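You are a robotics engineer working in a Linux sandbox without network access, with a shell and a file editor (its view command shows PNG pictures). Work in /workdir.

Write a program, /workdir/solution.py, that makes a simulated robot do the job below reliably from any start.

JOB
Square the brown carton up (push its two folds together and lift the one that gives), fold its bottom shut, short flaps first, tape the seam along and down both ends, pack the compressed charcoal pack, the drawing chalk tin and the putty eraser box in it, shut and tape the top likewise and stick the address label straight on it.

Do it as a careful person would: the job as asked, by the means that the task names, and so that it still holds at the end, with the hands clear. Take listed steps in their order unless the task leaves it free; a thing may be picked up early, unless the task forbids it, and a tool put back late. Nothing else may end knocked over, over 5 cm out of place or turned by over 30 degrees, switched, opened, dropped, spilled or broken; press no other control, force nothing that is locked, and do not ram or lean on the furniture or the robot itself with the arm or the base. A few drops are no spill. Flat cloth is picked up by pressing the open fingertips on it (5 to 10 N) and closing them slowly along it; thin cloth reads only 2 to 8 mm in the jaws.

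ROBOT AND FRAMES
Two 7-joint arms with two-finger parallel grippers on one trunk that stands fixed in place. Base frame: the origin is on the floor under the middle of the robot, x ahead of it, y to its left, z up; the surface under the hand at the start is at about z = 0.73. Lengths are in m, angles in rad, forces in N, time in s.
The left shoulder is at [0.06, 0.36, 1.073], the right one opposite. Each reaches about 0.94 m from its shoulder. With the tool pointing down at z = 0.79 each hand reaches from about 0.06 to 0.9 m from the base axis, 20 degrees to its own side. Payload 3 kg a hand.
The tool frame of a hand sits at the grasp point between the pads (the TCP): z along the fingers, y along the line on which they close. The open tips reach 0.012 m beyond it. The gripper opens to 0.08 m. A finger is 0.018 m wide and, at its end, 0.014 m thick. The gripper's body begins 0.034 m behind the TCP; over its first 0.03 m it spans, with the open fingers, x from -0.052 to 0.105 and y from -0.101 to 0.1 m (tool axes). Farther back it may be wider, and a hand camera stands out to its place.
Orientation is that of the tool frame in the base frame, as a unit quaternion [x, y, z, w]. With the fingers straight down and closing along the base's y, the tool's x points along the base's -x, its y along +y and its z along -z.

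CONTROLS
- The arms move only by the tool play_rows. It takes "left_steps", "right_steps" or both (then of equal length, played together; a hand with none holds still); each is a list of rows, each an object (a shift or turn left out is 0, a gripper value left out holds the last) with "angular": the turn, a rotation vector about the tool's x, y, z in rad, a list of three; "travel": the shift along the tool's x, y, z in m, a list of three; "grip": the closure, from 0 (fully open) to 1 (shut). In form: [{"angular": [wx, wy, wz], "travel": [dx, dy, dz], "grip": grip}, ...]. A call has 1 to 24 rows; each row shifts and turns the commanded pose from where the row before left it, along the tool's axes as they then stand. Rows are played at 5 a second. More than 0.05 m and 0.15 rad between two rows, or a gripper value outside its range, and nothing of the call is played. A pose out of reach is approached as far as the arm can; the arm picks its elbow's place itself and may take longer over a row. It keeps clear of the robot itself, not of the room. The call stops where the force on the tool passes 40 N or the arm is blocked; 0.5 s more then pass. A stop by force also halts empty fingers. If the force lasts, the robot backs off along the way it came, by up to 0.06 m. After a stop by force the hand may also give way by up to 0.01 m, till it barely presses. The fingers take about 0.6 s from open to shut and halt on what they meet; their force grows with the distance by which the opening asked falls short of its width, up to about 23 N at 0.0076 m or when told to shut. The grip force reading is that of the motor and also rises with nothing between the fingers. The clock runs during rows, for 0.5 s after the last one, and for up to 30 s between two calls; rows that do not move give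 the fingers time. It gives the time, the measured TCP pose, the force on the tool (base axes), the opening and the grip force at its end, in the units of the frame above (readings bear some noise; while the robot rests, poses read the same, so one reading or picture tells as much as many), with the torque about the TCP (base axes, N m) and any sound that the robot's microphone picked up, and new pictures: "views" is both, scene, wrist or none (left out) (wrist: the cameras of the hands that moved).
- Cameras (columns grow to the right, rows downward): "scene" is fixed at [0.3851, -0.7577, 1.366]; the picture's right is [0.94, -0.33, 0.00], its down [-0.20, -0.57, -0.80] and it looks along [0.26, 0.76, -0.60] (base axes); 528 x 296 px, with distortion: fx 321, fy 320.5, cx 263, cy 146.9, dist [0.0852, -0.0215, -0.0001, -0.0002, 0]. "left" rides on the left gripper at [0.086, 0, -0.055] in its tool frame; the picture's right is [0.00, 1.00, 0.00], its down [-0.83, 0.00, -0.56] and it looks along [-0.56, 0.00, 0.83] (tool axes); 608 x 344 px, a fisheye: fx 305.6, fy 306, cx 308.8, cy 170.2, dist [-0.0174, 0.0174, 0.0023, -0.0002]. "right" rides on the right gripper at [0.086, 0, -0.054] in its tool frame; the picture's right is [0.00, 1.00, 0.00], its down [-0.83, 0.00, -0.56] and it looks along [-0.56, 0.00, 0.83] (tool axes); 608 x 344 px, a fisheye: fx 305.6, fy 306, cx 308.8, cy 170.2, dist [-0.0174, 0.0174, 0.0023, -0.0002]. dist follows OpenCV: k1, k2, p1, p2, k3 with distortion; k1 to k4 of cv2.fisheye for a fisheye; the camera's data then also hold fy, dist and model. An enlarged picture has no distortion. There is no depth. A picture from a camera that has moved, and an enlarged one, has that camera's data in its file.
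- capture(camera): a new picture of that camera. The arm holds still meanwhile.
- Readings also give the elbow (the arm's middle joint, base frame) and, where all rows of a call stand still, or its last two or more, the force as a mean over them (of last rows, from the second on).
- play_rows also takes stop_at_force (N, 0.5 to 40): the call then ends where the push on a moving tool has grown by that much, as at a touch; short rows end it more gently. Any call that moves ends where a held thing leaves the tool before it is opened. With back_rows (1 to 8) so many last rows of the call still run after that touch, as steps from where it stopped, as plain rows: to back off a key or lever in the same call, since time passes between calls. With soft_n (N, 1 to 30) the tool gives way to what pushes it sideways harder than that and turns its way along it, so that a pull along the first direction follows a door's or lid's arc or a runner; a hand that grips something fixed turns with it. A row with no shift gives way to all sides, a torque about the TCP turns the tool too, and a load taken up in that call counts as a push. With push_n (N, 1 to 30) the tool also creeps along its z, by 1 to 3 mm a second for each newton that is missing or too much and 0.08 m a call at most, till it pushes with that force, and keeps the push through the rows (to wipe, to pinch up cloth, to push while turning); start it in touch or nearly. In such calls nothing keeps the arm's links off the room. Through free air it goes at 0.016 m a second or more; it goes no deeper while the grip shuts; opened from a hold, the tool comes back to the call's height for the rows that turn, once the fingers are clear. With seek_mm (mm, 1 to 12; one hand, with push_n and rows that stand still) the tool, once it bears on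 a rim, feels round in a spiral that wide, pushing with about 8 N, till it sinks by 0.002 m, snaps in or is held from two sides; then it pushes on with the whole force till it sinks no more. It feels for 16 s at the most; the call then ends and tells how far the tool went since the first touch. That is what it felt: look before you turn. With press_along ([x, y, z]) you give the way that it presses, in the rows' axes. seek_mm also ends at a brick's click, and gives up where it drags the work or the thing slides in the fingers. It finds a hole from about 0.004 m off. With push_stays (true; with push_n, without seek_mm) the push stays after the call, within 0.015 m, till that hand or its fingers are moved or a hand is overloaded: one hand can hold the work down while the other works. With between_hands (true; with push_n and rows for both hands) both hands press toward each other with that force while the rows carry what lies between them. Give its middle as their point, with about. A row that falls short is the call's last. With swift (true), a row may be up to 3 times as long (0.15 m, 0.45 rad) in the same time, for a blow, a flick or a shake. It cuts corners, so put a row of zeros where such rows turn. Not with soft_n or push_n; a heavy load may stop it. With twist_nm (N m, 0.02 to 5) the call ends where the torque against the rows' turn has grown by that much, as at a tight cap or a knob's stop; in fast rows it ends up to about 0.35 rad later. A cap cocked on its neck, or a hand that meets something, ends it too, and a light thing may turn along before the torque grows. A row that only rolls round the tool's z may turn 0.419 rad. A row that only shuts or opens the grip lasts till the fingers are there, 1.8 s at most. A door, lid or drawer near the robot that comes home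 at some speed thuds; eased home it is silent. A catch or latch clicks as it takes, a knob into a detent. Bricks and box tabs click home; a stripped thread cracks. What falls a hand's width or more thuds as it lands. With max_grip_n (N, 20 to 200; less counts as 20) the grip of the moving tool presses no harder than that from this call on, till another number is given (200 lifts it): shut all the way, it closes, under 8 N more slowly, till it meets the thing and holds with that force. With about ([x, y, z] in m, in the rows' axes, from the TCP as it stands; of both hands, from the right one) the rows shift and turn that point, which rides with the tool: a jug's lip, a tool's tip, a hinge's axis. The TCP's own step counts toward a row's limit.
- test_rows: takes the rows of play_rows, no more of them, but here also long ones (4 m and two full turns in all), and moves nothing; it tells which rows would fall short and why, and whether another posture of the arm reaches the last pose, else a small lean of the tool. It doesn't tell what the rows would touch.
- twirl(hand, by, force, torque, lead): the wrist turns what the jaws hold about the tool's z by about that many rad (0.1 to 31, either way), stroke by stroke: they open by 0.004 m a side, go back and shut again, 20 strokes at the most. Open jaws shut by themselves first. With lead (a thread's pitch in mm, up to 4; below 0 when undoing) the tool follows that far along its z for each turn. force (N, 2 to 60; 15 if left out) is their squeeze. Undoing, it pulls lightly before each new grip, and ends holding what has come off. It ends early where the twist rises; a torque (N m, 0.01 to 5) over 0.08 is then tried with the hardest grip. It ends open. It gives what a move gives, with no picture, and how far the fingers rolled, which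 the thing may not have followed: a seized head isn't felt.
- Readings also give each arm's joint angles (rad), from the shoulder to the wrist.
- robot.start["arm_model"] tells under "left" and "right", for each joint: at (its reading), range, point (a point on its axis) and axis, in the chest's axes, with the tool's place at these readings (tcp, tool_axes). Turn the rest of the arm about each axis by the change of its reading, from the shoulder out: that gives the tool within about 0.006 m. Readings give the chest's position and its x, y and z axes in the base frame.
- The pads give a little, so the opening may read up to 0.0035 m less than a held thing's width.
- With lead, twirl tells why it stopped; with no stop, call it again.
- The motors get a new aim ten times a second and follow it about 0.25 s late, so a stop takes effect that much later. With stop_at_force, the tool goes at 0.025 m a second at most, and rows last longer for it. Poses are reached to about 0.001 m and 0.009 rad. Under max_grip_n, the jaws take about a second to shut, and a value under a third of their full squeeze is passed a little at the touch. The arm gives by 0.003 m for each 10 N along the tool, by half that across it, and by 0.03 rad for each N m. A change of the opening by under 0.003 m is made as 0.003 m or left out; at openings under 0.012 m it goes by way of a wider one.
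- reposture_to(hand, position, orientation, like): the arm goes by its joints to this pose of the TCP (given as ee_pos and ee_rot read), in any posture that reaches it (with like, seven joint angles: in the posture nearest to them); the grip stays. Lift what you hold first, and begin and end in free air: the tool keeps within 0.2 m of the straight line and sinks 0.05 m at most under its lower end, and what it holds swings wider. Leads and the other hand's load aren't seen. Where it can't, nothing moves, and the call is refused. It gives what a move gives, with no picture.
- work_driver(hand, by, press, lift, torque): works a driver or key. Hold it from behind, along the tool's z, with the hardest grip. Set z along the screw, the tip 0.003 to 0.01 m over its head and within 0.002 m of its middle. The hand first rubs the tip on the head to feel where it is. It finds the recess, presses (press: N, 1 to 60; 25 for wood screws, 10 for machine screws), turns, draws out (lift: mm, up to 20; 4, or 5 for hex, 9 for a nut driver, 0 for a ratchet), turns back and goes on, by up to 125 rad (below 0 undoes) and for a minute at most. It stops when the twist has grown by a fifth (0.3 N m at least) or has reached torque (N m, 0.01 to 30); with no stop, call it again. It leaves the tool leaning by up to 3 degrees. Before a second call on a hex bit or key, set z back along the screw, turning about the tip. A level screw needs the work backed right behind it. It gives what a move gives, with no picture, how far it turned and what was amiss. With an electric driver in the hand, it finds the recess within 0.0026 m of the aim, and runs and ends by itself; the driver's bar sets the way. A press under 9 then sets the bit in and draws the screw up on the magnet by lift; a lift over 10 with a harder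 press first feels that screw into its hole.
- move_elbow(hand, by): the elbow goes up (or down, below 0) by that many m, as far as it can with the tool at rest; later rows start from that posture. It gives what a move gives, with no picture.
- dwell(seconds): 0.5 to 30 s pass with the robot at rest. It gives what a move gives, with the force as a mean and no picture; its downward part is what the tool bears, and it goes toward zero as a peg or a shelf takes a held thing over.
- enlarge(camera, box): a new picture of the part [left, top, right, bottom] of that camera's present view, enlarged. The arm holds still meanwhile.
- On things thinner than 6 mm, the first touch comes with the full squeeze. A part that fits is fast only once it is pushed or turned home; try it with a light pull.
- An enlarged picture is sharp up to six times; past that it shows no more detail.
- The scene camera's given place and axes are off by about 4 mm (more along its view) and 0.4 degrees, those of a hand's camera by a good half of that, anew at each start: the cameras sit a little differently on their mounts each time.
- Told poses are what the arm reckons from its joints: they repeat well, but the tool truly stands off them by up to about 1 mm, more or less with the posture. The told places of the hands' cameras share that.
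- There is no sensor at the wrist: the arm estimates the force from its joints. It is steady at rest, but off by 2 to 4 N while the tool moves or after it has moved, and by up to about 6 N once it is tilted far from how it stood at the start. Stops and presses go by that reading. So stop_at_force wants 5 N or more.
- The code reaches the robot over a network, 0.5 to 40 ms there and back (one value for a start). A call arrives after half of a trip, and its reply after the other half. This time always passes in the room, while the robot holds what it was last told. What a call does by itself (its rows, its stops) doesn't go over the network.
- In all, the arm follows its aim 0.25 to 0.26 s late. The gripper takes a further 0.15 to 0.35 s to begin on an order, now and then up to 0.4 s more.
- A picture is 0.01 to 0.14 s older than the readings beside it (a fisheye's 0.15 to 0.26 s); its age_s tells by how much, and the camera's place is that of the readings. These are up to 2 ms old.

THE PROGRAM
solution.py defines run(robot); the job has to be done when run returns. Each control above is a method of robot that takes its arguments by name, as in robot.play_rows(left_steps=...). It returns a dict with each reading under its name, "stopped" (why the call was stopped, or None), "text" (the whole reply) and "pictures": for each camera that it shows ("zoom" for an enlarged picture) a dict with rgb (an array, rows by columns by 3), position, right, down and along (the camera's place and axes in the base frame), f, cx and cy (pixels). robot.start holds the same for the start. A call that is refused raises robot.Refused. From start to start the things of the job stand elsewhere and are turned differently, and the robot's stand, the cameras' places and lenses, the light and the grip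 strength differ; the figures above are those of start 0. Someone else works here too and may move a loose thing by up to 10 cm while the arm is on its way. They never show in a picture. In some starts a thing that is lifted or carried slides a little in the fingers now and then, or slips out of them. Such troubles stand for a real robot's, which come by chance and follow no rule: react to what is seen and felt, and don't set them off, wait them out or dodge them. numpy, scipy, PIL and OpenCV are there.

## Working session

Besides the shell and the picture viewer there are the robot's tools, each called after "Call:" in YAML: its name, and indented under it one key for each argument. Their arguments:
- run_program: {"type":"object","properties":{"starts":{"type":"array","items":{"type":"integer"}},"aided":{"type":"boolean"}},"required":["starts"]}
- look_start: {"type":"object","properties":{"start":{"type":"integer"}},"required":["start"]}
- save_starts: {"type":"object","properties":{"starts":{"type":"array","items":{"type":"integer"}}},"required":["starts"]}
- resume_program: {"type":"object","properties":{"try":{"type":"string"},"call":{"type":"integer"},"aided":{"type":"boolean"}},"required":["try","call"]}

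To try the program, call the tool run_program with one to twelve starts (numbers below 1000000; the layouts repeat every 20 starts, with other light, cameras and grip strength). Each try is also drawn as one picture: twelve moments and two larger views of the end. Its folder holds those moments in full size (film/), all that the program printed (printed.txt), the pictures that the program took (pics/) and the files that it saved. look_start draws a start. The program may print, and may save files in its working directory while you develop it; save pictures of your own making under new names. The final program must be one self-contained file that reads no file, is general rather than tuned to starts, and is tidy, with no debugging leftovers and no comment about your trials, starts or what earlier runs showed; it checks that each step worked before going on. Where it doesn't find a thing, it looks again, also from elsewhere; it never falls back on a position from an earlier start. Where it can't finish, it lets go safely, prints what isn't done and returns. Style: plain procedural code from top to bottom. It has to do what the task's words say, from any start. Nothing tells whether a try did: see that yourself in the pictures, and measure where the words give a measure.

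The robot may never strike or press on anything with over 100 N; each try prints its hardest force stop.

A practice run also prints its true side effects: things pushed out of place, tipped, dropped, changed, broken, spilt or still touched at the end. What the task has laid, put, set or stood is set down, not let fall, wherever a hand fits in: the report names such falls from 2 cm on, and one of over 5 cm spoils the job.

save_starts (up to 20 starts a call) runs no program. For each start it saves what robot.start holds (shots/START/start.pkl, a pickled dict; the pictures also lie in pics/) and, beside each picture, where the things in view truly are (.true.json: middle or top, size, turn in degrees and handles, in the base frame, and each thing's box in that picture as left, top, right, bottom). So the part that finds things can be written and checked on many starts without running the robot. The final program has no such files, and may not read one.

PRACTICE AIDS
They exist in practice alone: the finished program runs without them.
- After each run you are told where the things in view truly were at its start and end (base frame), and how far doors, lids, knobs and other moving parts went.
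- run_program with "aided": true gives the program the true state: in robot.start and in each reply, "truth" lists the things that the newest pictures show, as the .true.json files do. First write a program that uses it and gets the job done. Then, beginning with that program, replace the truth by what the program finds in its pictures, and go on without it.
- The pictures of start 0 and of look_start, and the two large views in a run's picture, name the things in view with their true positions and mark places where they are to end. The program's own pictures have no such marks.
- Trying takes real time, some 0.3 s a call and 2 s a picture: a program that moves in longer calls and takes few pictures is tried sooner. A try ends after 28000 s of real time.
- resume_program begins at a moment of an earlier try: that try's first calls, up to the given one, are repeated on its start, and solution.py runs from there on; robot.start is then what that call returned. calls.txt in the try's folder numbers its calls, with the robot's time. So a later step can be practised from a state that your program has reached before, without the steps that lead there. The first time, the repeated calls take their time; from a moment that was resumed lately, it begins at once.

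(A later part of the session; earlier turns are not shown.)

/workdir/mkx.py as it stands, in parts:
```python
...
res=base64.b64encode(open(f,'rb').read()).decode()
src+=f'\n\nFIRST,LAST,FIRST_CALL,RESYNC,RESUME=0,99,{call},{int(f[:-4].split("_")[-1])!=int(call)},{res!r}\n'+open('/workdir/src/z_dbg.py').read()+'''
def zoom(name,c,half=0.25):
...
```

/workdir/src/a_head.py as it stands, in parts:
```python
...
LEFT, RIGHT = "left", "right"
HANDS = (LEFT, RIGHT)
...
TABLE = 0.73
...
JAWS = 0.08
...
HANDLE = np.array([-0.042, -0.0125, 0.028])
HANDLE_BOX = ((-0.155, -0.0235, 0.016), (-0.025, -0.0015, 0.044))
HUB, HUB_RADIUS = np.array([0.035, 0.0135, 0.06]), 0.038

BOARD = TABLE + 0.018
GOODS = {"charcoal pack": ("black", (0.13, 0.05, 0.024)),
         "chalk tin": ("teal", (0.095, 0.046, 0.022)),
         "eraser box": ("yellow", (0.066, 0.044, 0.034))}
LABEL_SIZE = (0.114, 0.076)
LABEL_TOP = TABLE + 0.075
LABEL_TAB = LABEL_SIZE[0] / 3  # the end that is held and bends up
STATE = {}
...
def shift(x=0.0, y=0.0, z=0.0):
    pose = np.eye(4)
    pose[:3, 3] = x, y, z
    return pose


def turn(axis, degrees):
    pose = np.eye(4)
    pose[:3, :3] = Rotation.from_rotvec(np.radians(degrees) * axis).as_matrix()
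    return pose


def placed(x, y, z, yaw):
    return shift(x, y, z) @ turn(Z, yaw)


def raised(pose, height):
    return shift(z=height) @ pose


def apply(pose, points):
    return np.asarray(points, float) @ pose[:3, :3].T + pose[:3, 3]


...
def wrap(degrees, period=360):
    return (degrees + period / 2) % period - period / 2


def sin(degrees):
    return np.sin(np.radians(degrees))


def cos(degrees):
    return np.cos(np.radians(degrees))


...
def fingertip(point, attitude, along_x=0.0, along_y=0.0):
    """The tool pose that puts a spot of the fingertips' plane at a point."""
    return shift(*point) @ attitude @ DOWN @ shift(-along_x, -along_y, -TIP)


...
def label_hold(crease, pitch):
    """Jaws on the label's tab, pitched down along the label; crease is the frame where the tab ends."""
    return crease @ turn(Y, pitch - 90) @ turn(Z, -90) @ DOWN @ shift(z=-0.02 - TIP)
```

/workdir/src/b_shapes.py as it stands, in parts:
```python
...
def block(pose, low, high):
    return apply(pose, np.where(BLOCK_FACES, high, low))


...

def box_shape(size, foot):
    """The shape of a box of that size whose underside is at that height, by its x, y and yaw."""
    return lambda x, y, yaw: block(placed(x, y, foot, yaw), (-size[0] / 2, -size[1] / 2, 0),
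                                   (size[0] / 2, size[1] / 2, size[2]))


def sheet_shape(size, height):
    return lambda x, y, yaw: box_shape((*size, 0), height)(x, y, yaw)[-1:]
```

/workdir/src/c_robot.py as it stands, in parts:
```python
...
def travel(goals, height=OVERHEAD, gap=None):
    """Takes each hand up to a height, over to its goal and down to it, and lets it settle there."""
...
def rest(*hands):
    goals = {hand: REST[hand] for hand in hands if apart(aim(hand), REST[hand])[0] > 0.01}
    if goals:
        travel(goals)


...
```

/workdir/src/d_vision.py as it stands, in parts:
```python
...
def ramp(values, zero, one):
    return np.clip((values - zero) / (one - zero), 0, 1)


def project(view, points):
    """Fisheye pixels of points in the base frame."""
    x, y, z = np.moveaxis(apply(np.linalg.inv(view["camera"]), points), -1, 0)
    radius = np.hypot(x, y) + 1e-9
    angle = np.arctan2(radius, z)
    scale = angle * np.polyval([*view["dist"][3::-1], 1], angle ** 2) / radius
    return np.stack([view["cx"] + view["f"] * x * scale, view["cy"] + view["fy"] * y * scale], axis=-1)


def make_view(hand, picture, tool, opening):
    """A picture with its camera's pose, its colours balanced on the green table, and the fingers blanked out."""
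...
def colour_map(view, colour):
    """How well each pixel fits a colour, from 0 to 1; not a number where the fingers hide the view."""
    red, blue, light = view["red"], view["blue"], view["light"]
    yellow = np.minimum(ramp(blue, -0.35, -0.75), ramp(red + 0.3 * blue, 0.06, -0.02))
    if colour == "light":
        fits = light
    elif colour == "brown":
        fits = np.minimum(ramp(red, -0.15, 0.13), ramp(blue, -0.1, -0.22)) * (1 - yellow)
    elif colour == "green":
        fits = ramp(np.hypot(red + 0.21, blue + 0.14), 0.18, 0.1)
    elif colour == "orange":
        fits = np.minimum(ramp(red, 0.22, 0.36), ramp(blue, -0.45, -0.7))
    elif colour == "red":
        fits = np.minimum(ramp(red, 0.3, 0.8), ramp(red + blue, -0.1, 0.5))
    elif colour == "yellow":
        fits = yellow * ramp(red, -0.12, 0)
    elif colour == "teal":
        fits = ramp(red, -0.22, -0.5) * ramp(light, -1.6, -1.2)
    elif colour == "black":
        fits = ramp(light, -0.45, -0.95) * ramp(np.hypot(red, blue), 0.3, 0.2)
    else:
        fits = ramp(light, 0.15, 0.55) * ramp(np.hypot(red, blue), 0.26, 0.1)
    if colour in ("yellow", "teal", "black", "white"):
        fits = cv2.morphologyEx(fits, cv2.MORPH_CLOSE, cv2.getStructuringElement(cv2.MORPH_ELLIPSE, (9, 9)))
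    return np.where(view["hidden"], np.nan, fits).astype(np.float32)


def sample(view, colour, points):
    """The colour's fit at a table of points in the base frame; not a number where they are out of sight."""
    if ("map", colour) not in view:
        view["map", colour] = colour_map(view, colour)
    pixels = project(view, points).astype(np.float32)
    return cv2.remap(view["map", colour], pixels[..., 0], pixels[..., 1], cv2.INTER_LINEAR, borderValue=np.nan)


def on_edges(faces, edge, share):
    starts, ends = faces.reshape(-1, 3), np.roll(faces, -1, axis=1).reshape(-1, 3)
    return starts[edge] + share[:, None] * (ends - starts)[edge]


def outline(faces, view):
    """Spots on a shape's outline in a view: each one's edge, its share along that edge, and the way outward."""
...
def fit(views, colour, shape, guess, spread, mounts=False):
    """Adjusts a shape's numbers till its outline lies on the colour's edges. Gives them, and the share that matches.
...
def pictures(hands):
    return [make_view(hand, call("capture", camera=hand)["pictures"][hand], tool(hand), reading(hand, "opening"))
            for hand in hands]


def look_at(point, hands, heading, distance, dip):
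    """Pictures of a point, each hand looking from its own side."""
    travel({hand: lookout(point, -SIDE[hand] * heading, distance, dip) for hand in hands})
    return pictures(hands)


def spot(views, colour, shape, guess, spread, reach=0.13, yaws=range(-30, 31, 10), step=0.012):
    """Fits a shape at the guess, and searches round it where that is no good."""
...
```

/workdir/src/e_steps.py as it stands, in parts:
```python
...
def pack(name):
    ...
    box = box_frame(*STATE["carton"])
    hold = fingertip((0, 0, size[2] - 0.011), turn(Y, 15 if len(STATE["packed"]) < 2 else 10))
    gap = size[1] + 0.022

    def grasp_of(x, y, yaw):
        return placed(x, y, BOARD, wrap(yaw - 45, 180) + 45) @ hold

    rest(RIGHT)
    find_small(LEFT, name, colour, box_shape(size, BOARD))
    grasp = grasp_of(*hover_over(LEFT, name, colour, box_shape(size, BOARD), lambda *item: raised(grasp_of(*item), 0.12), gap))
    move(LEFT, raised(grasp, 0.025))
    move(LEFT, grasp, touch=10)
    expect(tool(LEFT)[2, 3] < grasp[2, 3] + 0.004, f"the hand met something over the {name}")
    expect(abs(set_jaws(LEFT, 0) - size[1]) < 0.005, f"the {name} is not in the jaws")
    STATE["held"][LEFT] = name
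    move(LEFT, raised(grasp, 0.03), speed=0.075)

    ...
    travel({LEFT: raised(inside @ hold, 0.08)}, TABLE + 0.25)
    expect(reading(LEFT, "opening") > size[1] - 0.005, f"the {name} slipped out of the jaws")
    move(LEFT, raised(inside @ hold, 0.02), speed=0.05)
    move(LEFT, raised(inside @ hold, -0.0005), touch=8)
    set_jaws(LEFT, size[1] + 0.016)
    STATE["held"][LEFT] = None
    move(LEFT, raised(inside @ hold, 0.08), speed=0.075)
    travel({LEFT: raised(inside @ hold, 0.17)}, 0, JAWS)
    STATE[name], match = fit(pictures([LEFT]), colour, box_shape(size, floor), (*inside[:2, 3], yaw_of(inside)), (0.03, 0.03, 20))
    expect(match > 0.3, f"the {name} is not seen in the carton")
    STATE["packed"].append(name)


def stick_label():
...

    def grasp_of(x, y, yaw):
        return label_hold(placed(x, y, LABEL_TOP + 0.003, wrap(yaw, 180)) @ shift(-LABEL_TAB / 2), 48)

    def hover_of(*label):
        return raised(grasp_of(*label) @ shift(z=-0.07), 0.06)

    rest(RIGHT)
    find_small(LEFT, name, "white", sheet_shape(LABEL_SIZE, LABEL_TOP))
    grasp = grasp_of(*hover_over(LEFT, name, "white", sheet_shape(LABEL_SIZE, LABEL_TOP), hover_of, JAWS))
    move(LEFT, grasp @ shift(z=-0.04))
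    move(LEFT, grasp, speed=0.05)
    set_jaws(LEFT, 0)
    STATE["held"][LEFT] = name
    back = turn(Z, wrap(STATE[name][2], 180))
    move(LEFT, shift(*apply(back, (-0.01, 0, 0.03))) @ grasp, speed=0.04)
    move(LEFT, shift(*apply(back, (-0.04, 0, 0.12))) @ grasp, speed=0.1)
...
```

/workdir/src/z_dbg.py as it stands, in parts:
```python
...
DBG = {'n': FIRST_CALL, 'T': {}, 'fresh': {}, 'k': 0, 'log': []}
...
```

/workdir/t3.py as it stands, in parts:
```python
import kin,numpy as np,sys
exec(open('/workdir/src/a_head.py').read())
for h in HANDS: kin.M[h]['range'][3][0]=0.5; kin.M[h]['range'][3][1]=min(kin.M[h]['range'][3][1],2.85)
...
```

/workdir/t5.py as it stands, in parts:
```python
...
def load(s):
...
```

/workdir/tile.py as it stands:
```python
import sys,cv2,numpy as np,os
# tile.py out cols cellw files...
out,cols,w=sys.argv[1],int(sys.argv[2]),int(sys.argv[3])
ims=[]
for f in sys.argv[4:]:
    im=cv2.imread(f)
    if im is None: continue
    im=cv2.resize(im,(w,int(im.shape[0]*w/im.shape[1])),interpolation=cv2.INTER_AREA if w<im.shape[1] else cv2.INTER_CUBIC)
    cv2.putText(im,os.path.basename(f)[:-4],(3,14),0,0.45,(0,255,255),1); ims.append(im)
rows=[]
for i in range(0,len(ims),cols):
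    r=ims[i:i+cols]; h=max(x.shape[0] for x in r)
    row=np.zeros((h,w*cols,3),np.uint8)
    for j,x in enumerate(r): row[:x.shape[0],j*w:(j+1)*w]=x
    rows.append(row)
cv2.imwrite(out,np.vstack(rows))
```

```bash
cd /workdir; d=$(ls -d runs/* | tail -1); grep -v capt $d/log.txt | cut -d'|' -f2- | cut -c1-190; python3 tile.py v/a.png 3 480 $d/{r0,r1,r4,l0,l1,l5}.png
```

```text
 L[0.5591, -0.2167, 0.9349] F[-1.2, -0.3, 1.0] o0.0641 | bbf=73 fbf=73 lbf=91 lw=90 rbf=89 c[0.613, -0.298, 0.856] y-1 t90 | 
 L[0.5591, -0.2167, 0.9348] F[-1.4, -0.5, 1.4] o0.0641 R[0.7159, -0.2149, 1.1012] F[3.0, 0.5, 8.3] o0.0266 | bbf=73 fbf=73 lbf=91 lw=90 rbf=89 c[0.613, -0.298, 0.856] y-1 t90 | 
 L[0.5558, -0.2167, 0.9454] F[-2.5, -0.2, -0.7] o0.0643 | bbf=63 fbf=63 lbf=91 lw=90 rbf=88 c[0.596, -0.298, 0.856] y-1 t90 | heard: rip
 L[0.5559, -0.2166, 0.9452] F[-2.4, -0.3, 0.0] o0.0641 R[0.7158, -0.2148, 1.0972] F[0.3, 0.9, 1.8] o0.0255 | bbf=63 fbf=63 lbf=91 lw=90 rbf=88 c[0.596, -0.298, 0.856] y-1 t90 | 
 L[0.5524, -0.2168, 0.9543] F[-2.3, -1.5, -2.7] o0.0641 | bbf=55 fbf=56 lbf=91 lw=90 rbf=88 c[0.559, -0.297, 0.856] y-1 t90 | 
 L[0.5526, -0.2168, 0.9544] F[-2.0, -1.5, -2.9] o0.0640 R[0.7153, -0.2147, 1.097] F[-0.7, -0.6, 0.9] o0.0218 | bbf=55 fbf=55 lbf=91 lw=90 rbf=88 c[0.559, -0.297, 0.856] y-1 t90 | 
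 L[0.5494, -0.2167, 0.9647] F[-1.1, -0.1, -3.0] o0.0640 | bbf=53 fbf=53 lbf=91 lw=90 rbf=87 c[0.558, -0.298, 0.856] y-1 t90 | 
 L[0.5494, -0.2166, 0.9643] F[-1.1, -0.1, -3.0] o0.0640 R[0.7153, -0.2147, 1.097] F[-0.7, -0.8, 0.6] o0.0218 | bbf=53 fbf=53 lbf=91 lw=90 rbf=87 c[0.558, -0.298, 0.856] y-1 t90 | 
 L[0.5447, -0.2165, 0.9795] F[-0.9, 0.1, -2.6] o0.0640 | bbf=53 fbf=53 lbf=91 lw=90 rbf=87 c[0.558, -0.298, 0.856] y-1 t90 | 
 L[0.5444, -0.2168, 0.9794] F[-0.8, 0.2, -2.7] o0.0640 R[0.7153, -0.2147, 1.097] F[-0.1, -0.6, 1.3] o0.0218 | bbf=53 fbf=53 lbf=91 lw=90 rbf=87 c[0.558, -0.298, 0.856] y-1 t90 | 
 L[0.5636, -0.1718, 0.9801] F[-1.9, -0.3, -0.4] o0.0640 | bbf=52 fbf=53 lbf=91 lw=90 rbf=87 c[0.558, -0.298, 0.856] y-1 t90 | 
 L[0.5834, -0.1264, 0.9797] F[-0.9, -0.2, -1.6] o0.0640 | bbf=52 fbf=53 lbf=91 lw=90 rbf=87 c[0.558, -0.298, 0.856] y-1 t90 | 
 L[0.6031, -0.0811, 0.9799] F[-0.6, 0.8, -2.1] o0.0640 | bbf=52 fbf=53 lbf=91 lw=90 rbf=87 c[0.558, -0.298, 0.856] y-1 t90 | 
 L[0.6222, -0.0363, 0.9808] F[0.2, -0.2, 1.0] o0.0640 | bbf=52 fbf=53 lbf=91 lw=90 rbf=87 c[0.558, -0.298, 0.856] y-1 t90 | 
```

View /workdir/v/a.png

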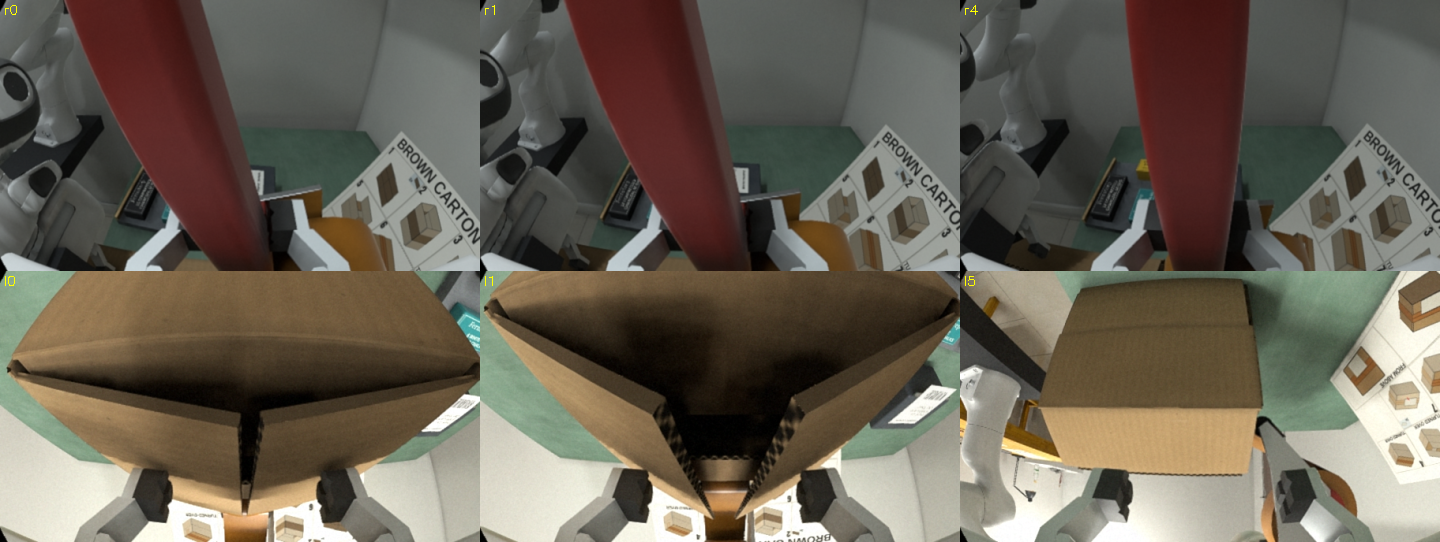

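```bash
cd /workdir; cat > dv.py <<'E'
import glob,pickle,sys,time
for f in ('a_head','b_shapes','c_robot','d_vision'): exec(open(f'/workdir/src/{f}.py').read())
np.set_printoptions(precision=4,suppress=True,linewidth=170)
def view(run,n,mount=None):
    d=glob.glob(f'/workdir/runs/{run}*')[0]; v=pickle.load(open(f'{d}/view{n:03d}.pkl','rb'))
    fs=sorted(glob.glob(f'{d}/pics/*_{v["hand"]}.json')); import json
    f=min(fs,key=lambda f:np.abs(np.array(json.load(open(f))['position'])-v['picture']['position']).sum()+1e-6*abs(int(f.split('/')[-1][:3])-n))
    v['picture']['rgb']=cv2.imread(f[:-4]+'png')[:,:,::-1]
    STATE.update(mount=mount or v['mount'],green=dict(v['green']))
    w=make_view(v['hand'],v['picture'],v['tool'],v['opening']); w.update(rgb=v['picture']['rgb'],truth=v['truth'],tool=v['tool']); return w
def overlay(v,faces,z=1,crop=False,colour=None):
    im=np.ascontiguousarray(v['rgb'][:,:,::-1]) if colour is None else np.dstack([(np.nan_to_num(colour_map(v,colour),nan=0.4)*255).astype(np.uint8)]*3)
    im=cv2.resize(im,None,fx=z,fy=z,interpolation=cv2.INTER_CUBIC)
    e,s,o=outline(faces,v); P=(project(v,on_edges(faces,e,s))+0.5)*z-0.5
    for u in P: cv2.circle(im,tuple(int(round(a)) for a in u),1,(255,255,0),-1)
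    if crop: a=np.maximum(P.min(0)-25,0).astype(int); b=(P.max(0)+25).astype(int); im=im[a[1]:b[1],a[0]:b[0]]
    return im
def sheet(ims,cols,f='/workdir/v/a.png'):
    rows=[]
    for i in range(0,len(ims),cols):
        h=max(m.shape[0] for m in ims[i:i+cols]); rows.append(np.hstack([np.pad(m,((0,h-m.shape[0]),(0,4),(0,0))) for m in ims[i:i+cols]]))
    w=max(r.shape[1] for r in rows); cv2.imwrite(f,np.vstack([np.pad(r,((0,4),(0,w-r.shape[1]),(0,0))) for r in rows]))
E
cat > t8.py <<'E'
from dv import *
m=pickle.load(open('runs/057_start6/view012.pkl','rb'))['mount']
vs=[view('057',n,m) for n in (3,12,14)]
t=vs[2]['truth']['red tape gun']; print(t); a=t['yaw']; g=(t['centre'][0]+0.0047*sin(a),t['centre'][1]-0.0047*cos(a),a)
def shape(hx,hy,hz,r,x0,x1,y0,y1,z0,z1):
    pose=placed(*g[:2],TABLE,a); H=np.array([hx,hy,hz])
    rim=[H+r*np.array([cos(b),sin(b),0]) for b in range(0,361,20)]
    return np.concatenate([block(pose,(x0,y0,z0),(x1,y1,z1)),apply(pose,[[H]+rim[i:i+3] for i in range(0,18,2)])])
n,q=fit(vs,'red',shape,(0.035,0.0135,0.06,0.038,-0.155,-0.025,-0.0235,-0.0015,0.016,0.044),[0.01]*10); print(n,q)
sheet([overlay(v,shape(*n),2,True) for v in vs]+[overlay(v,shape(*n),2,True,'red') for v in vs],6)
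E
python3 t8.py
```

```text
{'name': 'red tape gun', 'centre': [0.645, -0.548, 0.759], 'size': [0.307, 0.125, 0.058], 'yaw': -8.0, 'tilt': 0, 'foot_top_z': [0.73, 0.788], 'handles': [[0.55, -0.551, 0.759]]}
[ 0.0242  0.0115  0.0641  0.0349 -0.1476 -0.0236 -0.0235 -0.003   0.0058  0.0388] 0.9947916666666666
```

View /workdir/v/a.png

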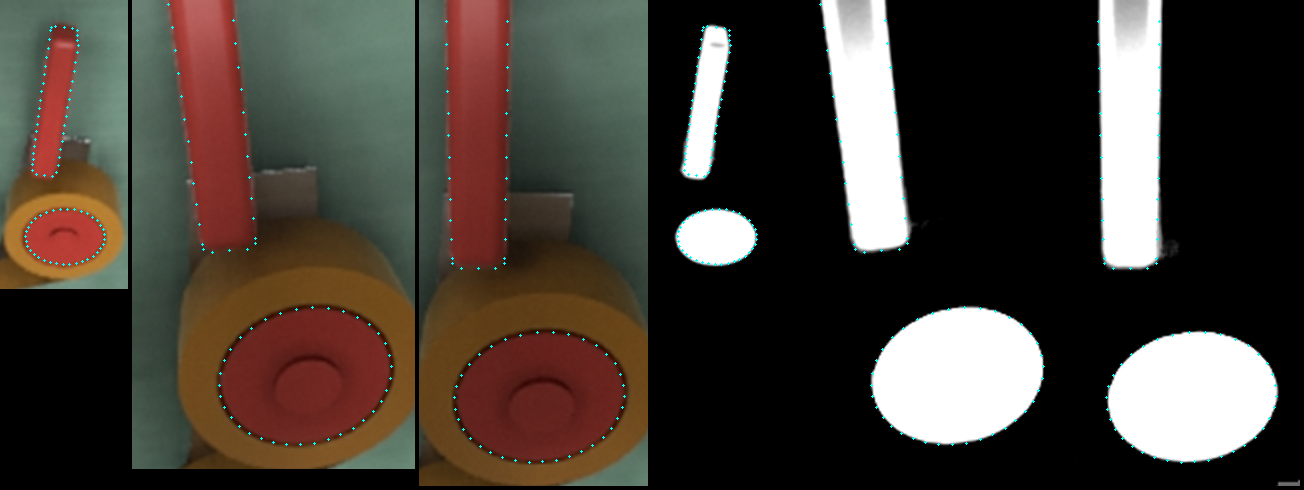

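```bash
cd /workdir; cat > x.py <<'E'
def experiment():
    rest(LEFT)
    for h,d,dip in ((0,0.36,75),(-70,0.33,55),(70,0.33,55),(120,0.33,60),(0,0.33,42)):
        look_at((0.63,-0.55,0.76),[RIGHT],h,d,dip)
    rest(RIGHT)
    for name,t in (('charcoal pack','compressed charcoal pack'),('chalk tin','drawing chalk tin'),('eraser box','putty eraser box')):
        c,size=GOODS[name]; t=DBG['T'].get(t)
        if not t: look_at((0.55,0.11,0.76),[LEFT],0,0.36,64); t=DBG['T']['compressed charcoal pack']
        g=placed(*t['centre'][:2],BOARD,wrap(t['yaw']-45,180)+45)@fingertip((0,0,size[2]-0.011),turn(Y,15))
        travel({LEFT:raised(g,0.12)},TABLE+0.2,size[1]+0.022); pictures([LEFT])
    t=DBG['T']['address label']; look_at((*t['centre'][:2],0.76),[LEFT],0,0.36,64)
    g=label_hold(placed(*t['centre'][:2],LABEL_TOP+0.003,wrap(t['yaw']+90,180))@shift(-LABEL_TAB/2),48)
    travel({LEFT:raised(g@shift(z=-0.07),0.06)},TABLE+0.2,JAWS); pictures([LEFT])
    travel({LEFT:raised(g@shift(z=-0.04),0.0)},0,JAWS); pictures([LEFT])
E
python3 mkx.py 057 1 9 x.py
```

```text
(no output)
```

Call:
resume_program:
  try: "057_start6"
  call: 9
  aided: true

```text
start 6: the program ran to its end; ended at 60 s after 24 calls; force stops 0; side effects: none; picture: runs/059_start6/film.png
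truly, at the start (base frame, m): brown carton middle [0.562, -0.218, 0.732], turned -10.0 degrees; compressed charcoal pack middle [0.501, 0.088, 0.76], turned 84.0 degrees; brown carton inside top [0.555, -0.257, 0.813], turned -10.0 degrees; drawing chalk tin middle [0.589, 0.064, 0.759], turned 84.0 degrees; putty eraser box middle [0.59, 0.179, 0.765], turned 174.0 degrees; address label middle [0.724, 0.109, 0.805], turned -96.0 degrees; order board middle [0.548, 0.113, 0.746], turned 84.0 degrees; brown carton left bottom flap middle [0.518, -0.294, 0.738], turned to 0.0 degrees (shut 90.0, open 0.0); brown carton left wall middle [0.532, -0.213, 0.738], turned to 2.0 degrees (shut 90.0, open 0.0); brown carton front bottom flap middle [0.547, -0.303, 0.732], turned to 0.0 degrees (shut 90.0, open 0.0); label feeder middle [0.75, 0.106, 0.767], turned -96.0 degrees; brown carton left top flap middle [0.546, -0.132, 0.738], turned to 0.0 degrees (shut 90.0, open 0.0); brown carton front top flap middle [0.576, -0.133, 0.732], turned to 0.0 degrees (shut 90.0, open 0.0); brown carton back bottom flap middle [0.705, -0.33, 0.741], turned to 0.0 degrees (shut 90.0, open 0.0); brown carton back wall middle [0.719, -0.245, 0.741], turned to 178.0 degrees (shut 90.0, open 0.0)
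truly, at the end (base frame, m): compressed charcoal pack middle [0.501, 0.088, 0.76], turned 84.0 degrees; brown carton inside top [0.555, -0.257, 0.813], turned -10.0 degrees; drawing chalk tin middle [0.589, 0.064, 0.759], turned 84.0 degrees; putty eraser box middle [0.59, 0.179, 0.765], turned 174.0 degrees; address label middle [0.724, 0.109, 0.805], turned -96.0 degrees; label feeder middle [0.75, 0.106, 0.767], turned -96.0 degrees; order board middle [0.548, 0.113, 0.746], turned 84.0 degrees; brown carton front top flap middle [0.576, -0.133, 0.732], turned to 0.0 degrees (shut 90.0, open 0.0); brown carton left top flap middle [0.546, -0.132, 0.738], turned to 0.0 degrees (shut 90.0, open 0.0); brown carton back top flap middle [0.734, -0.16, 0.741], turned to 0.0 degrees (shut 90.0, open 0.0); brown carton right top flap middle [0.763, -0.169, 0.735], turned to -0.0 degrees (shut 90.0, open 0.0); brown carton left wall middle [0.532, -0.213, 0.738], turned to 2.0 degrees (shut 90.0, open 0.0); brown carton back wall middle [0.719, -0.245, 0.741], turned to 178.0 degrees (shut 90.0, open 0.0); red tape gun middle [0.645, -0.548, 0.759], turned -8.0 degrees; leaflet middle [0.985, -0.175, 0.863], turned -84.0 degrees
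truly, parts that move: brown carton left bottom flap turns from 90 (shut) to 0 (open) degrees: 0 at the start, 0 to 0 on the way, 0 at the end; brown carton left wall turns from 90 (shut) to 0 (open) degrees: 2 at the start, 2 to 2 on the way, 2 at the end; brown carton front bottom flap turns from 90 (shut) to 0 (open) degrees: 0 at the start, 0 to 0 on the way, 0 at the end; brown carton left top flap turns from 90 (shut) to 0 (open) degrees: 0 at the start, 0 to 0 on the way, 0 at the end; brown carton front top flap turns from 90 (shut) to 0 (open) degrees: 0 at the start, 0 to 0 on the way, 0 at the end; brown carton back bottom flap turns from 90 (shut) to 0 (open) degrees: 0 at the start, 0 to 0 on the way, 0 at the end; brown carton back wall turns from 90 (shut) to 0 (open) degrees: 178 at the start, 178 to 178 on the way, 178 at the end; brown carton back top flap turns from 90 (shut) to 0 (open) degrees: 0 at the start, 0 to 0 on the way, 0 at the end
end #33 t60 cpu 1
```

```bash
cd /workdir; d=$(ls -d runs/* | tail -1); ls $d | grep view | tr '\n' ' '; ls $d/pics | grep png | tr '\n' ' '
```

```text
view012.pkl view014.pkl view016.pkl view018.pkl view020.pkl view023.pkl view025.pkl view027.pkl view029.pkl view031.pkl view033.pkl 011_right.png 015_right.png 018_right.png 021_right.png 023_right.png 026_right.png 030_left.png 032_left.png 035_left.png 037_left.png 040_left.png 042_left.png 
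```

```bash
cd /workdir; cat > t8.py <<'E'
from dv import *
m=pickle.load(open('runs/057_start6/view012.pkl','rb'))['mount']
vs=[view('057',n,m) for n in (3,14)]+[view('059',n) for n in (12,14,16,18,20)]
t=vs[1]['truth']['red tape gun']; a=t['yaw']; g=(t['centre'][0]+0.0047*sin(a),t['centre'][1]-0.0047*cos(a),a)
def shape(hx,hy,hz,r,x0,x1,y0,y1,z0,z1):
    pose=placed(*g[:2],TABLE,a); H=np.array([hx,hy,hz])
    rim=[H+r*np.array([cos(b),sin(b),0]) for b in range(0,361,20)]
    return np.concatenate([block(pose,(x0,y0,z0),(x1,y1,z1)),apply(pose,[[H]+rim[i:i+3] for i in range(0,18,2)])])
n,q=fit(vs,'red',shape,(0.035,0.0135,0.06,0.038,-0.155,-0.025,-0.0235,-0.0015,0.016,0.044),[0.01]*10); print(n,q)
ims=[overlay(v,shape(*n),1,True) for v in vs]
for k,nm,c in ((23,'compressed charcoal pack','black'),(25,'compressed charcoal pack','black'),(27,'drawing chalk tin','teal'),(29,'putty eraser box','yellow'),(31,'address label','white'),(33,'address label','white')):
    try: v=view('059',k); t=v['truth'][nm]
    except Exception as e: print(k,e); continue
    sh=box_shape(t['size'],BOARD) if c!='white' else sheet_shape(t['size'][:2],LABEL_TOP); g=(*t['centre'][:2],t['yaw'])
    n,q=fit([v],c,sh,g,(0.03,0.03,20)); print(k,c,(n-g)*[1000,1000,1],q)
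    ims+=[overlay(v,sh(*g),1,True),overlay(v,sh(*n),1,True,c)]
sheet(ims,7)
E
python3 t8.py; grep capt runs/059_start6/log.txt | cut -c1-60
```

```text
[ 0.0357  0.0132  0.0511  0.0371 -0.1524 -0.0245 -0.0231 -0.003   0.0145  0.0396] 0.9724942396313364
23 black [-11.0237  -0.5053  -0.2004] 0.4375
25 black [ 1.0448 -1.2337  1.8276] 0.5121951219512195
27 teal [ 0.0015 -5.2905  0.8373] 0.5714285714285714
29 yellow [-0.3971 -0.1347  0.637 ] 1.0
31 white [-0.6575 -1.6371  0.1794] 1.0
33 white [-1.1457 -1.3462  0.1259] 1.0
12 t0 capt pictures:533<look_at:540 |  |  c[0.562, -0.218, 0
14 t0 capt pictures:533<look_at:540 |  | lw=2 c[0.562, -0.21
16 t0 capt pictures:533<look_at:540 |  |  c[0.562, -0.218, 0
18 t0 capt pictures:533<look_at:540 |  |  c[0.562, -0.218, 0
20 t0 capt pictures:533<look_at:540 |  | lw=2 c[0.562, -0.21
23 t0 capt pictures:533<experiment:1175 |  | lw=2 c[0.562, -
25 t0 capt pictures:533<experiment:1175 |  | lw=2 c[0.562, -
27 t0 capt pictures:533<experiment:1175 |  | lw=2 c[0.562, -
29 t0 capt pictures:533<look_at:540 |  | lw=2 c[0.562, -0.21
31 t0 capt pictures:533<experiment:1178 |  | lw=2 c[0.562, -
33 t0 capt pictures:533<experiment:1179 |  | lw=2 c[0.562, -
```

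View /workdir/v/a.png

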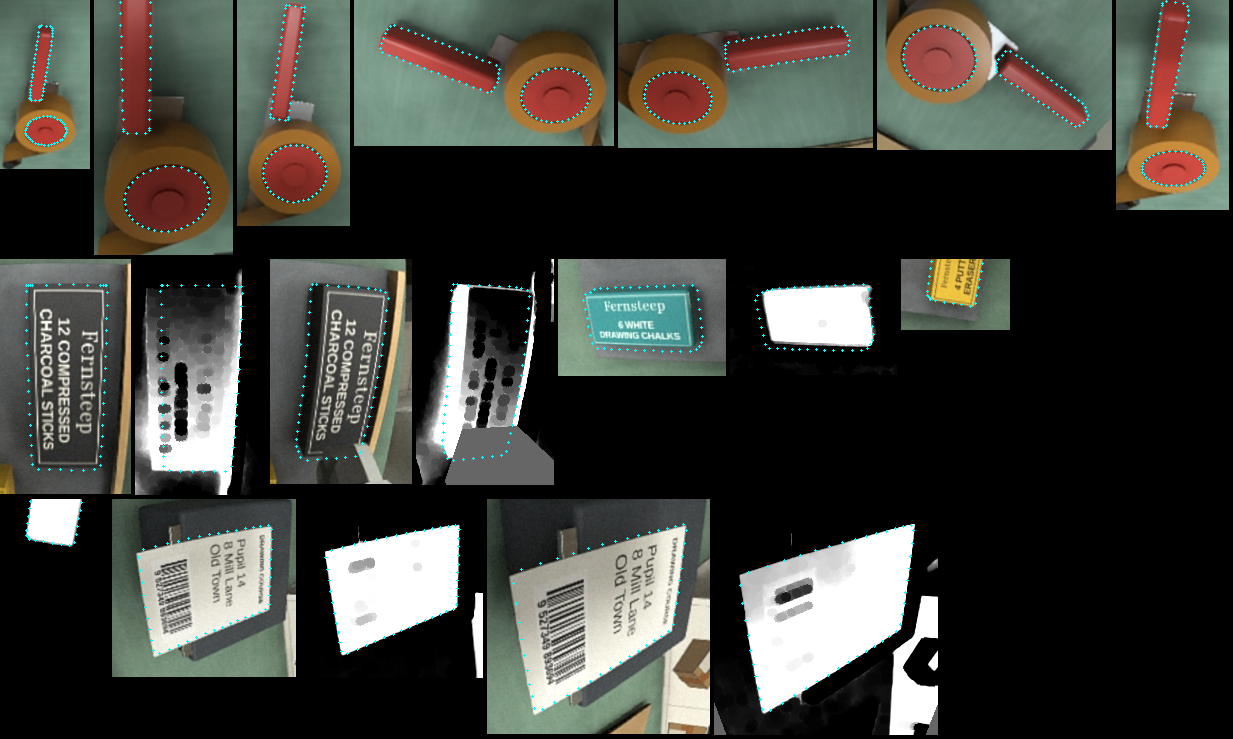

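```bash
cd /workdir; python3 - <<'E'
s=open('src/a_head.py').read()
s=s.replace('''HANDLE_BOX = ((-0.155, -0.0235, 0.016), (-0.025, -0.0015, 0.044))
HUB, HUB_RADIUS = np.array([0.035, 0.0135, 0.06]), 0.038''','''HANDLE_BOX = ((-0.1525, -0.023, 0.015), (-0.0245, -0.003, 0.04))
HUB, HUB_RADIUS = np.array([0.0355, 0.0132, 0.051]), 0.037''')
s=s.replace('''GOODS = {"charcoal pack": ("black", (0.13, 0.05, 0.024)),
         "chalk tin": ("teal", (0.095, 0.046, 0.022)),
         "eraser box": ("yellow", (0.066, 0.044, 0.034))}''','''GOODS = {"charcoal pack": ("print", (0.13, 0.05, 0.024)),
         "chalk tin": ("teal", (0.095, 0.046, 0.022)),
         "eraser box": ("yellow", (0.066, 0.044, 0.034))}''')
open('src/a_head.py','w').write(s)
s=open('src/b_shapes.py').read()
a=s.index('def box_shape')
s=s[:a]+'''def sheet_shape(length, width, height):
    """The shape of a level rectangle, by its x, y and yaw."""
    corners = [[(x * length / 2, y * width / 2, 0) for x, y in ((-1, -1), (1, -1), (1, 1), (-1, 1))]]
    return lambda x, y, yaw: apply(placed(x, y, height, yaw), corners)


def goods_shape(name, foot):
    """The coloured part of a thing whose underside is at that height, by its x, y and yaw."""
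    colour, (length, width, height) = GOODS[name]
    if colour == "yellow":
        return lambda x, y, yaw: block(placed(x, y, foot, yaw), (-length / 2, -width / 2, 0), (length / 2, width / 2, height))
    margin = 0.005 if colour == "print" else 0.002
    return sheet_shape(length - margin, width - margin, foot + height)


'''
open('src/b_shapes.py','w').write(s)
s=open('src/d_vision.py').read()
a=s.index('    elif colour == "black"'); b=s.index('def sample')
s=s[:a]+'''    elif colour == "print":
        ground = cv2.morphologyEx(light, cv2.MORPH_OPEN, disc(9))
        tint = cv2.dilate(np.hypot(*(cv2.blur(hue, (5, 5)) for hue in (red, blue))), disc(3))
        fits = ramp(np.exp(light) - np.exp(ground), 0.08, 0.2) * ramp(ground, 0.1, -0.1) * ramp(tint, 0.22, 0.16)
    else:
        fits = ramp(light, 0.15, 0.55) * ramp(np.hypot(red, blue), 0.26, 0.1)
    if colour in ("yellow", "teal", "print", "white"):
        fits = cv2.morphologyEx(fits, cv2.MORPH_CLOSE, disc(21 if colour == "print" else 9))
    return np.where(view["hidden"], np.nan, fits).astype(np.float32)


'''+s[b:]
s=s.replace('''def project(''','''def disc(size):
    return cv2.getStructuringElement(cv2.MORPH_ELLIPSE, (size, size))


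def project(''',1)
open('src/d_vision.py','w').write(s)
s=open('src/e_steps.py').read()
s=s.replace('box_shape(size, BOARD)','goods_shape(name, BOARD)').replace('box_shape(size, floor)','goods_shape(name, floor)').replace('sheet_shape(LABEL_SIZE,','sheet_shape(*LABEL_SIZE,')
open('src/e_steps.py','w').write(s)
s=open('src/z_dbg.py').read().replace("'black'","'print'"); open('src/z_dbg.py','w').write(s)
E
cat >> dv.py <<'E'
def load(s):
    import json,cam
    T={}
    for f in sorted(glob.glob(f'/workdir/shots/{s}/pics/*.true.json')):
        t=json.load(open(f)); t=t['things'] if isinstance(t,dict) else t
        T.update({a['name']:a for a in t})
    st=cam.load(f'/workdir/shots/{s}/start.pkl'); STATE.update(mount={h:np.eye(4) for h in HANDS},green={}); V={}
    for h in HANDS:
        P=shift(*st[h+'_ee_pos']); P[:3,:3]=Rotation.from_quat(st[h+'_ee_rot']).as_matrix()
        V[h]=make_view(h,st['pictures'][h],P,st[h+'_opening']); V[h]['rgb']=st['pictures'][h]['rgb']
    return T,V
FULL={'charcoal pack':'compressed charcoal pack','chalk tin':'drawing chalk tin','eraser box':'putty eraser box'}
E
cat > t9.py <<'E'
from dv import *
ims=[]
def test(tag,v,T,show):
    o=''
    for nm in ('charcoal pack','chalk tin','eraser box','label'):
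        t=T.get(FULL.get(nm,'address label'))
        if not t: continue
        c,sh=(GOODS[nm][0],goods_shape(nm,BOARD)) if nm!='label' else ('white',sheet_shape(*LABEL_SIZE,LABEL_TOP))
        g=np.array((*t['centre'][:2],t['yaw']+90*(nm=='label'))); u=project(v,sh(*g).reshape(-1,3))
        if u.min()<2 or u[:,0].max()>605 or v['hidden'][np.clip(u[:,1],0,343).astype(int),u[:,0].astype(int)].any(): o+=' |'+' '*22; continue
        n,q=spot([v],c,sh,g+(0.05,-0.06,50),(0.03,0.03,20),0.13,range(-180,180,15),0.01); e=(n-g)*[1000,1000,1]; e[2]=wrap(e[2],180)
        o+=' |%s %4.1f %4.1f %4.1f q%.2f'%(c[0],*e,q)
        if c=='print' and (show or q<0.8) or q<0.7: ims.extend([overlay(v,sh(*g),1,True),overlay(v,sh(*g),1,True,c)])
    if 'q' in o: print(tag,o)
for k in (23,25,27,29): v=view('059',k); test(k,v,v['truth'],1)
for s in range(40): T,V=load(s); test('%2d'%s,V[LEFT],T,0)
sheet(ims[:40],10)
E
python3 t9.py
```

```text
23  |p -1.4 -0.8  0.0 q1.00 |t -7.7 -1.0 -0.5 q0.68 |                       |                      
25  |                       |t -2.0 -3.1 -0.0 q1.00 |y -0.5 -1.7  0.7 q1.00 |                      
27  |p -1.2  0.4  0.1 q0.98 |t -4.3  2.8  0.3 q1.00 |y -0.1  0.2 -0.1 q1.00 |                      
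29  |                       |                       |                       |w -0.9 -1.5  0.2 q1.00
 0  |p -1.1  0.4  0.4 q0.93 |                       |                       |w -2.5  0.6  0.3 q1.00
 1  |p  1.6 -2.1  0.6 q1.00 |t -3.6 -0.9  0.0 q0.74 |y  1.8 -2.1 -3.1 q0.97 |                      
 2  |p  3.3 -2.4 -0.2 q0.86 |t  1.6  0.4 -0.5 q0.67 |y  5.2 -2.5 -1.4 q1.00 |                      
 3  |                       |                       |                       |w  0.3 -1.1  0.5 q1.00
 4  |p  1.8  0.7 -0.0 q1.00 |t -1.5  0.4 -0.1 q0.97 |y  3.7 -0.8 -0.4 q1.00 |w  2.3  0.3 -0.4 q1.00
 5  |                       |t -6.4  0.0  1.7 q0.86 |y -1.1 -2.5 -0.1 q1.00 |                      
 6  |p -4.5 -0.6  0.1 q1.00 |t -10.5  0.2  0.1 q0.65 |y -1.4  0.6 -0.4 q1.00 |w -1.1 -1.7  0.1 q0.85
 7  |p -0.3 -1.6 -0.3 q0.80 |t -3.0 -1.3  0.2 q1.00 |y  0.7 -2.7  0.2 q1.00 |w -1.2 -1.4  0.2 q1.00
 8  |p -2.7 -1.6  0.5 q1.00 |t -6.3  0.3  0.3 q0.76 |y -0.7 -2.3 -0.3 q1.00 |                      
 9  |p  0.3 -1.7 -0.2 q1.00 |                       |                       |w -0.7 -2.0 -0.4 q1.00
10  |p -2.4 -0.2 -1.1 q0.98 |t -5.9 -0.5 -0.3 q0.89 |y -0.9 -0.6 -2.1 q1.00 |w -2.4  0.2  0.5 q1.00
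11  |p -0.7 -1.8 -0.4 q0.95 |                       |                       |w -0.7 -2.6 -0.1 q1.00
12  |                       |                       |                       |w  0.8 -2.5 -0.4 q1.00
13  |p -1.9 -1.3 -0.2 q1.00 |                       |                       |w -5.1 -0.7 -0.2 q1.00
14  |p -2.8 -1.3  0.2 q0.98 |                       |                       |w -3.7 -1.3 -0.2 q1.00
15  |p  0.8 -1.9  0.0 q0.91 |t  1.1  1.6 -0.2 q1.00 |y  1.9 -0.0  0.1 q1.00 |                      
16  |p  4.4 17.6  0.7 q0.73 |                       |y  7.6  2.2  0.2 q0.89 |w  3.7  2.5  0.3 q1.00
17  |p  0.8 -2.4 -0.1 q0.93 |                       |                       |w  0.4 -2.5  0.0 q1.00
18  |p -2.1 -2.0 -0.0 q0.91 |                       |                       |                      
19  |p -3.4 -3.8 -0.3 q1.00 |t -11.6 -2.9 -0.4 q0.65 |y -1.8 -3.2 -2.6 q1.00 |w -3.8 -3.2 -0.6 q1.00
20  |p -2.1 -1.8  0.5 q0.91 |t -6.1 -2.3  0.2 q0.86 |y -0.8 -3.0 -3.0 q1.00 |w -3.6 -2.9 -0.2 q1.00
21  |p -0.5 -0.3  0.5 q1.00 |                       |                       |w -0.4 -1.7 -0.1 q1.00
22  |p  2.2  0.5  0.3 q1.00 |t -3.5  3.3  3.7 q0.65 |y  2.7  0.1 -0.6 q1.00 |                      
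23  |                       |                       |                       |w  1.0 -0.4  0.1 q1.00
24  |p -1.4  2.3 -0.6 q0.89 |                       |                       |w  0.3  1.3 -0.4 q1.00
25  |p -0.7  1.5  0.3 q0.95 |t -7.2  3.4  3.0 q0.71 |y -1.5  1.1  0.1 q1.00 |                      
26  |p  1.8  0.5  0.1 q0.70 |t -5.2  2.5  0.7 q0.67 |y  3.0  1.1 -0.0 q1.00 |w  2.4  0.5  0.3 q1.00
27  |p -1.1 -1.2  0.9 q0.95 |t -2.4 -0.5 -0.4 q1.00 |y -1.0 -1.1  0.2 q1.00 |w -1.7 -1.7 -0.4 q1.00
28  |p  2.6 15.9  1.0 q0.82 |                       |                       |w  0.7 -1.9 -0.7 q1.00
29  |p  0.1 -2.6  0.2 q0.86 |t -3.1 -1.9  0.2 q0.75 |y  2.2  0.1 -5.0 q0.82 |w -1.5 -0.5 -0.2 q1.00
30  |p  1.9 -0.1 -1.3 q0.91 |                       |y  1.3 -2.8  0.0 q1.00 |w  1.2 -1.0  0.2 q0.90
31  |                       |                       |                       |w -0.9  1.1 -0.5 q1.00
32  |p  0.0  1.8  0.3 q0.84 |                       |                       |                      
33  |p -3.9  2.3 -0.1 q1.00 |t -5.5  3.3 -0.2 q1.00 |y -2.8  1.7  0.6 q1.00 |                      
34  |p -5.9 -1.6  0.4 q0.91 |t -8.1 -4.0 -0.4 q0.79 |y -3.3 -2.4 -2.6 q1.00 |w -7.7 -1.4  0.0 q1.00
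35  |p  0.9  1.6 -0.3 q1.00 |t -5.9  1.0  0.1 q0.67 |y  0.5 -1.5 -0.6 q1.00 |                      
36  |p -0.1  1.8  0.3 q0.93 |                       |                       |w -0.4  1.7  0.4 q1.00
37  |p -3.4 -3.5  0.4 q0.95 |                       |                       |w -2.9 -3.4  0.2 q1.00
38  |p -3.9 -1.0  0.2 q0.93 |t -5.0 -1.2  0.7 q1.00 |y -2.8 -2.4  0.6 q1.00 |                      
39  |p  0.1 -4.9 -0.3 q1.00 |t -4.0 -3.6  0.0 q0.85 |y  1.2 -6.9 -0.6 q1.00 |                      
```

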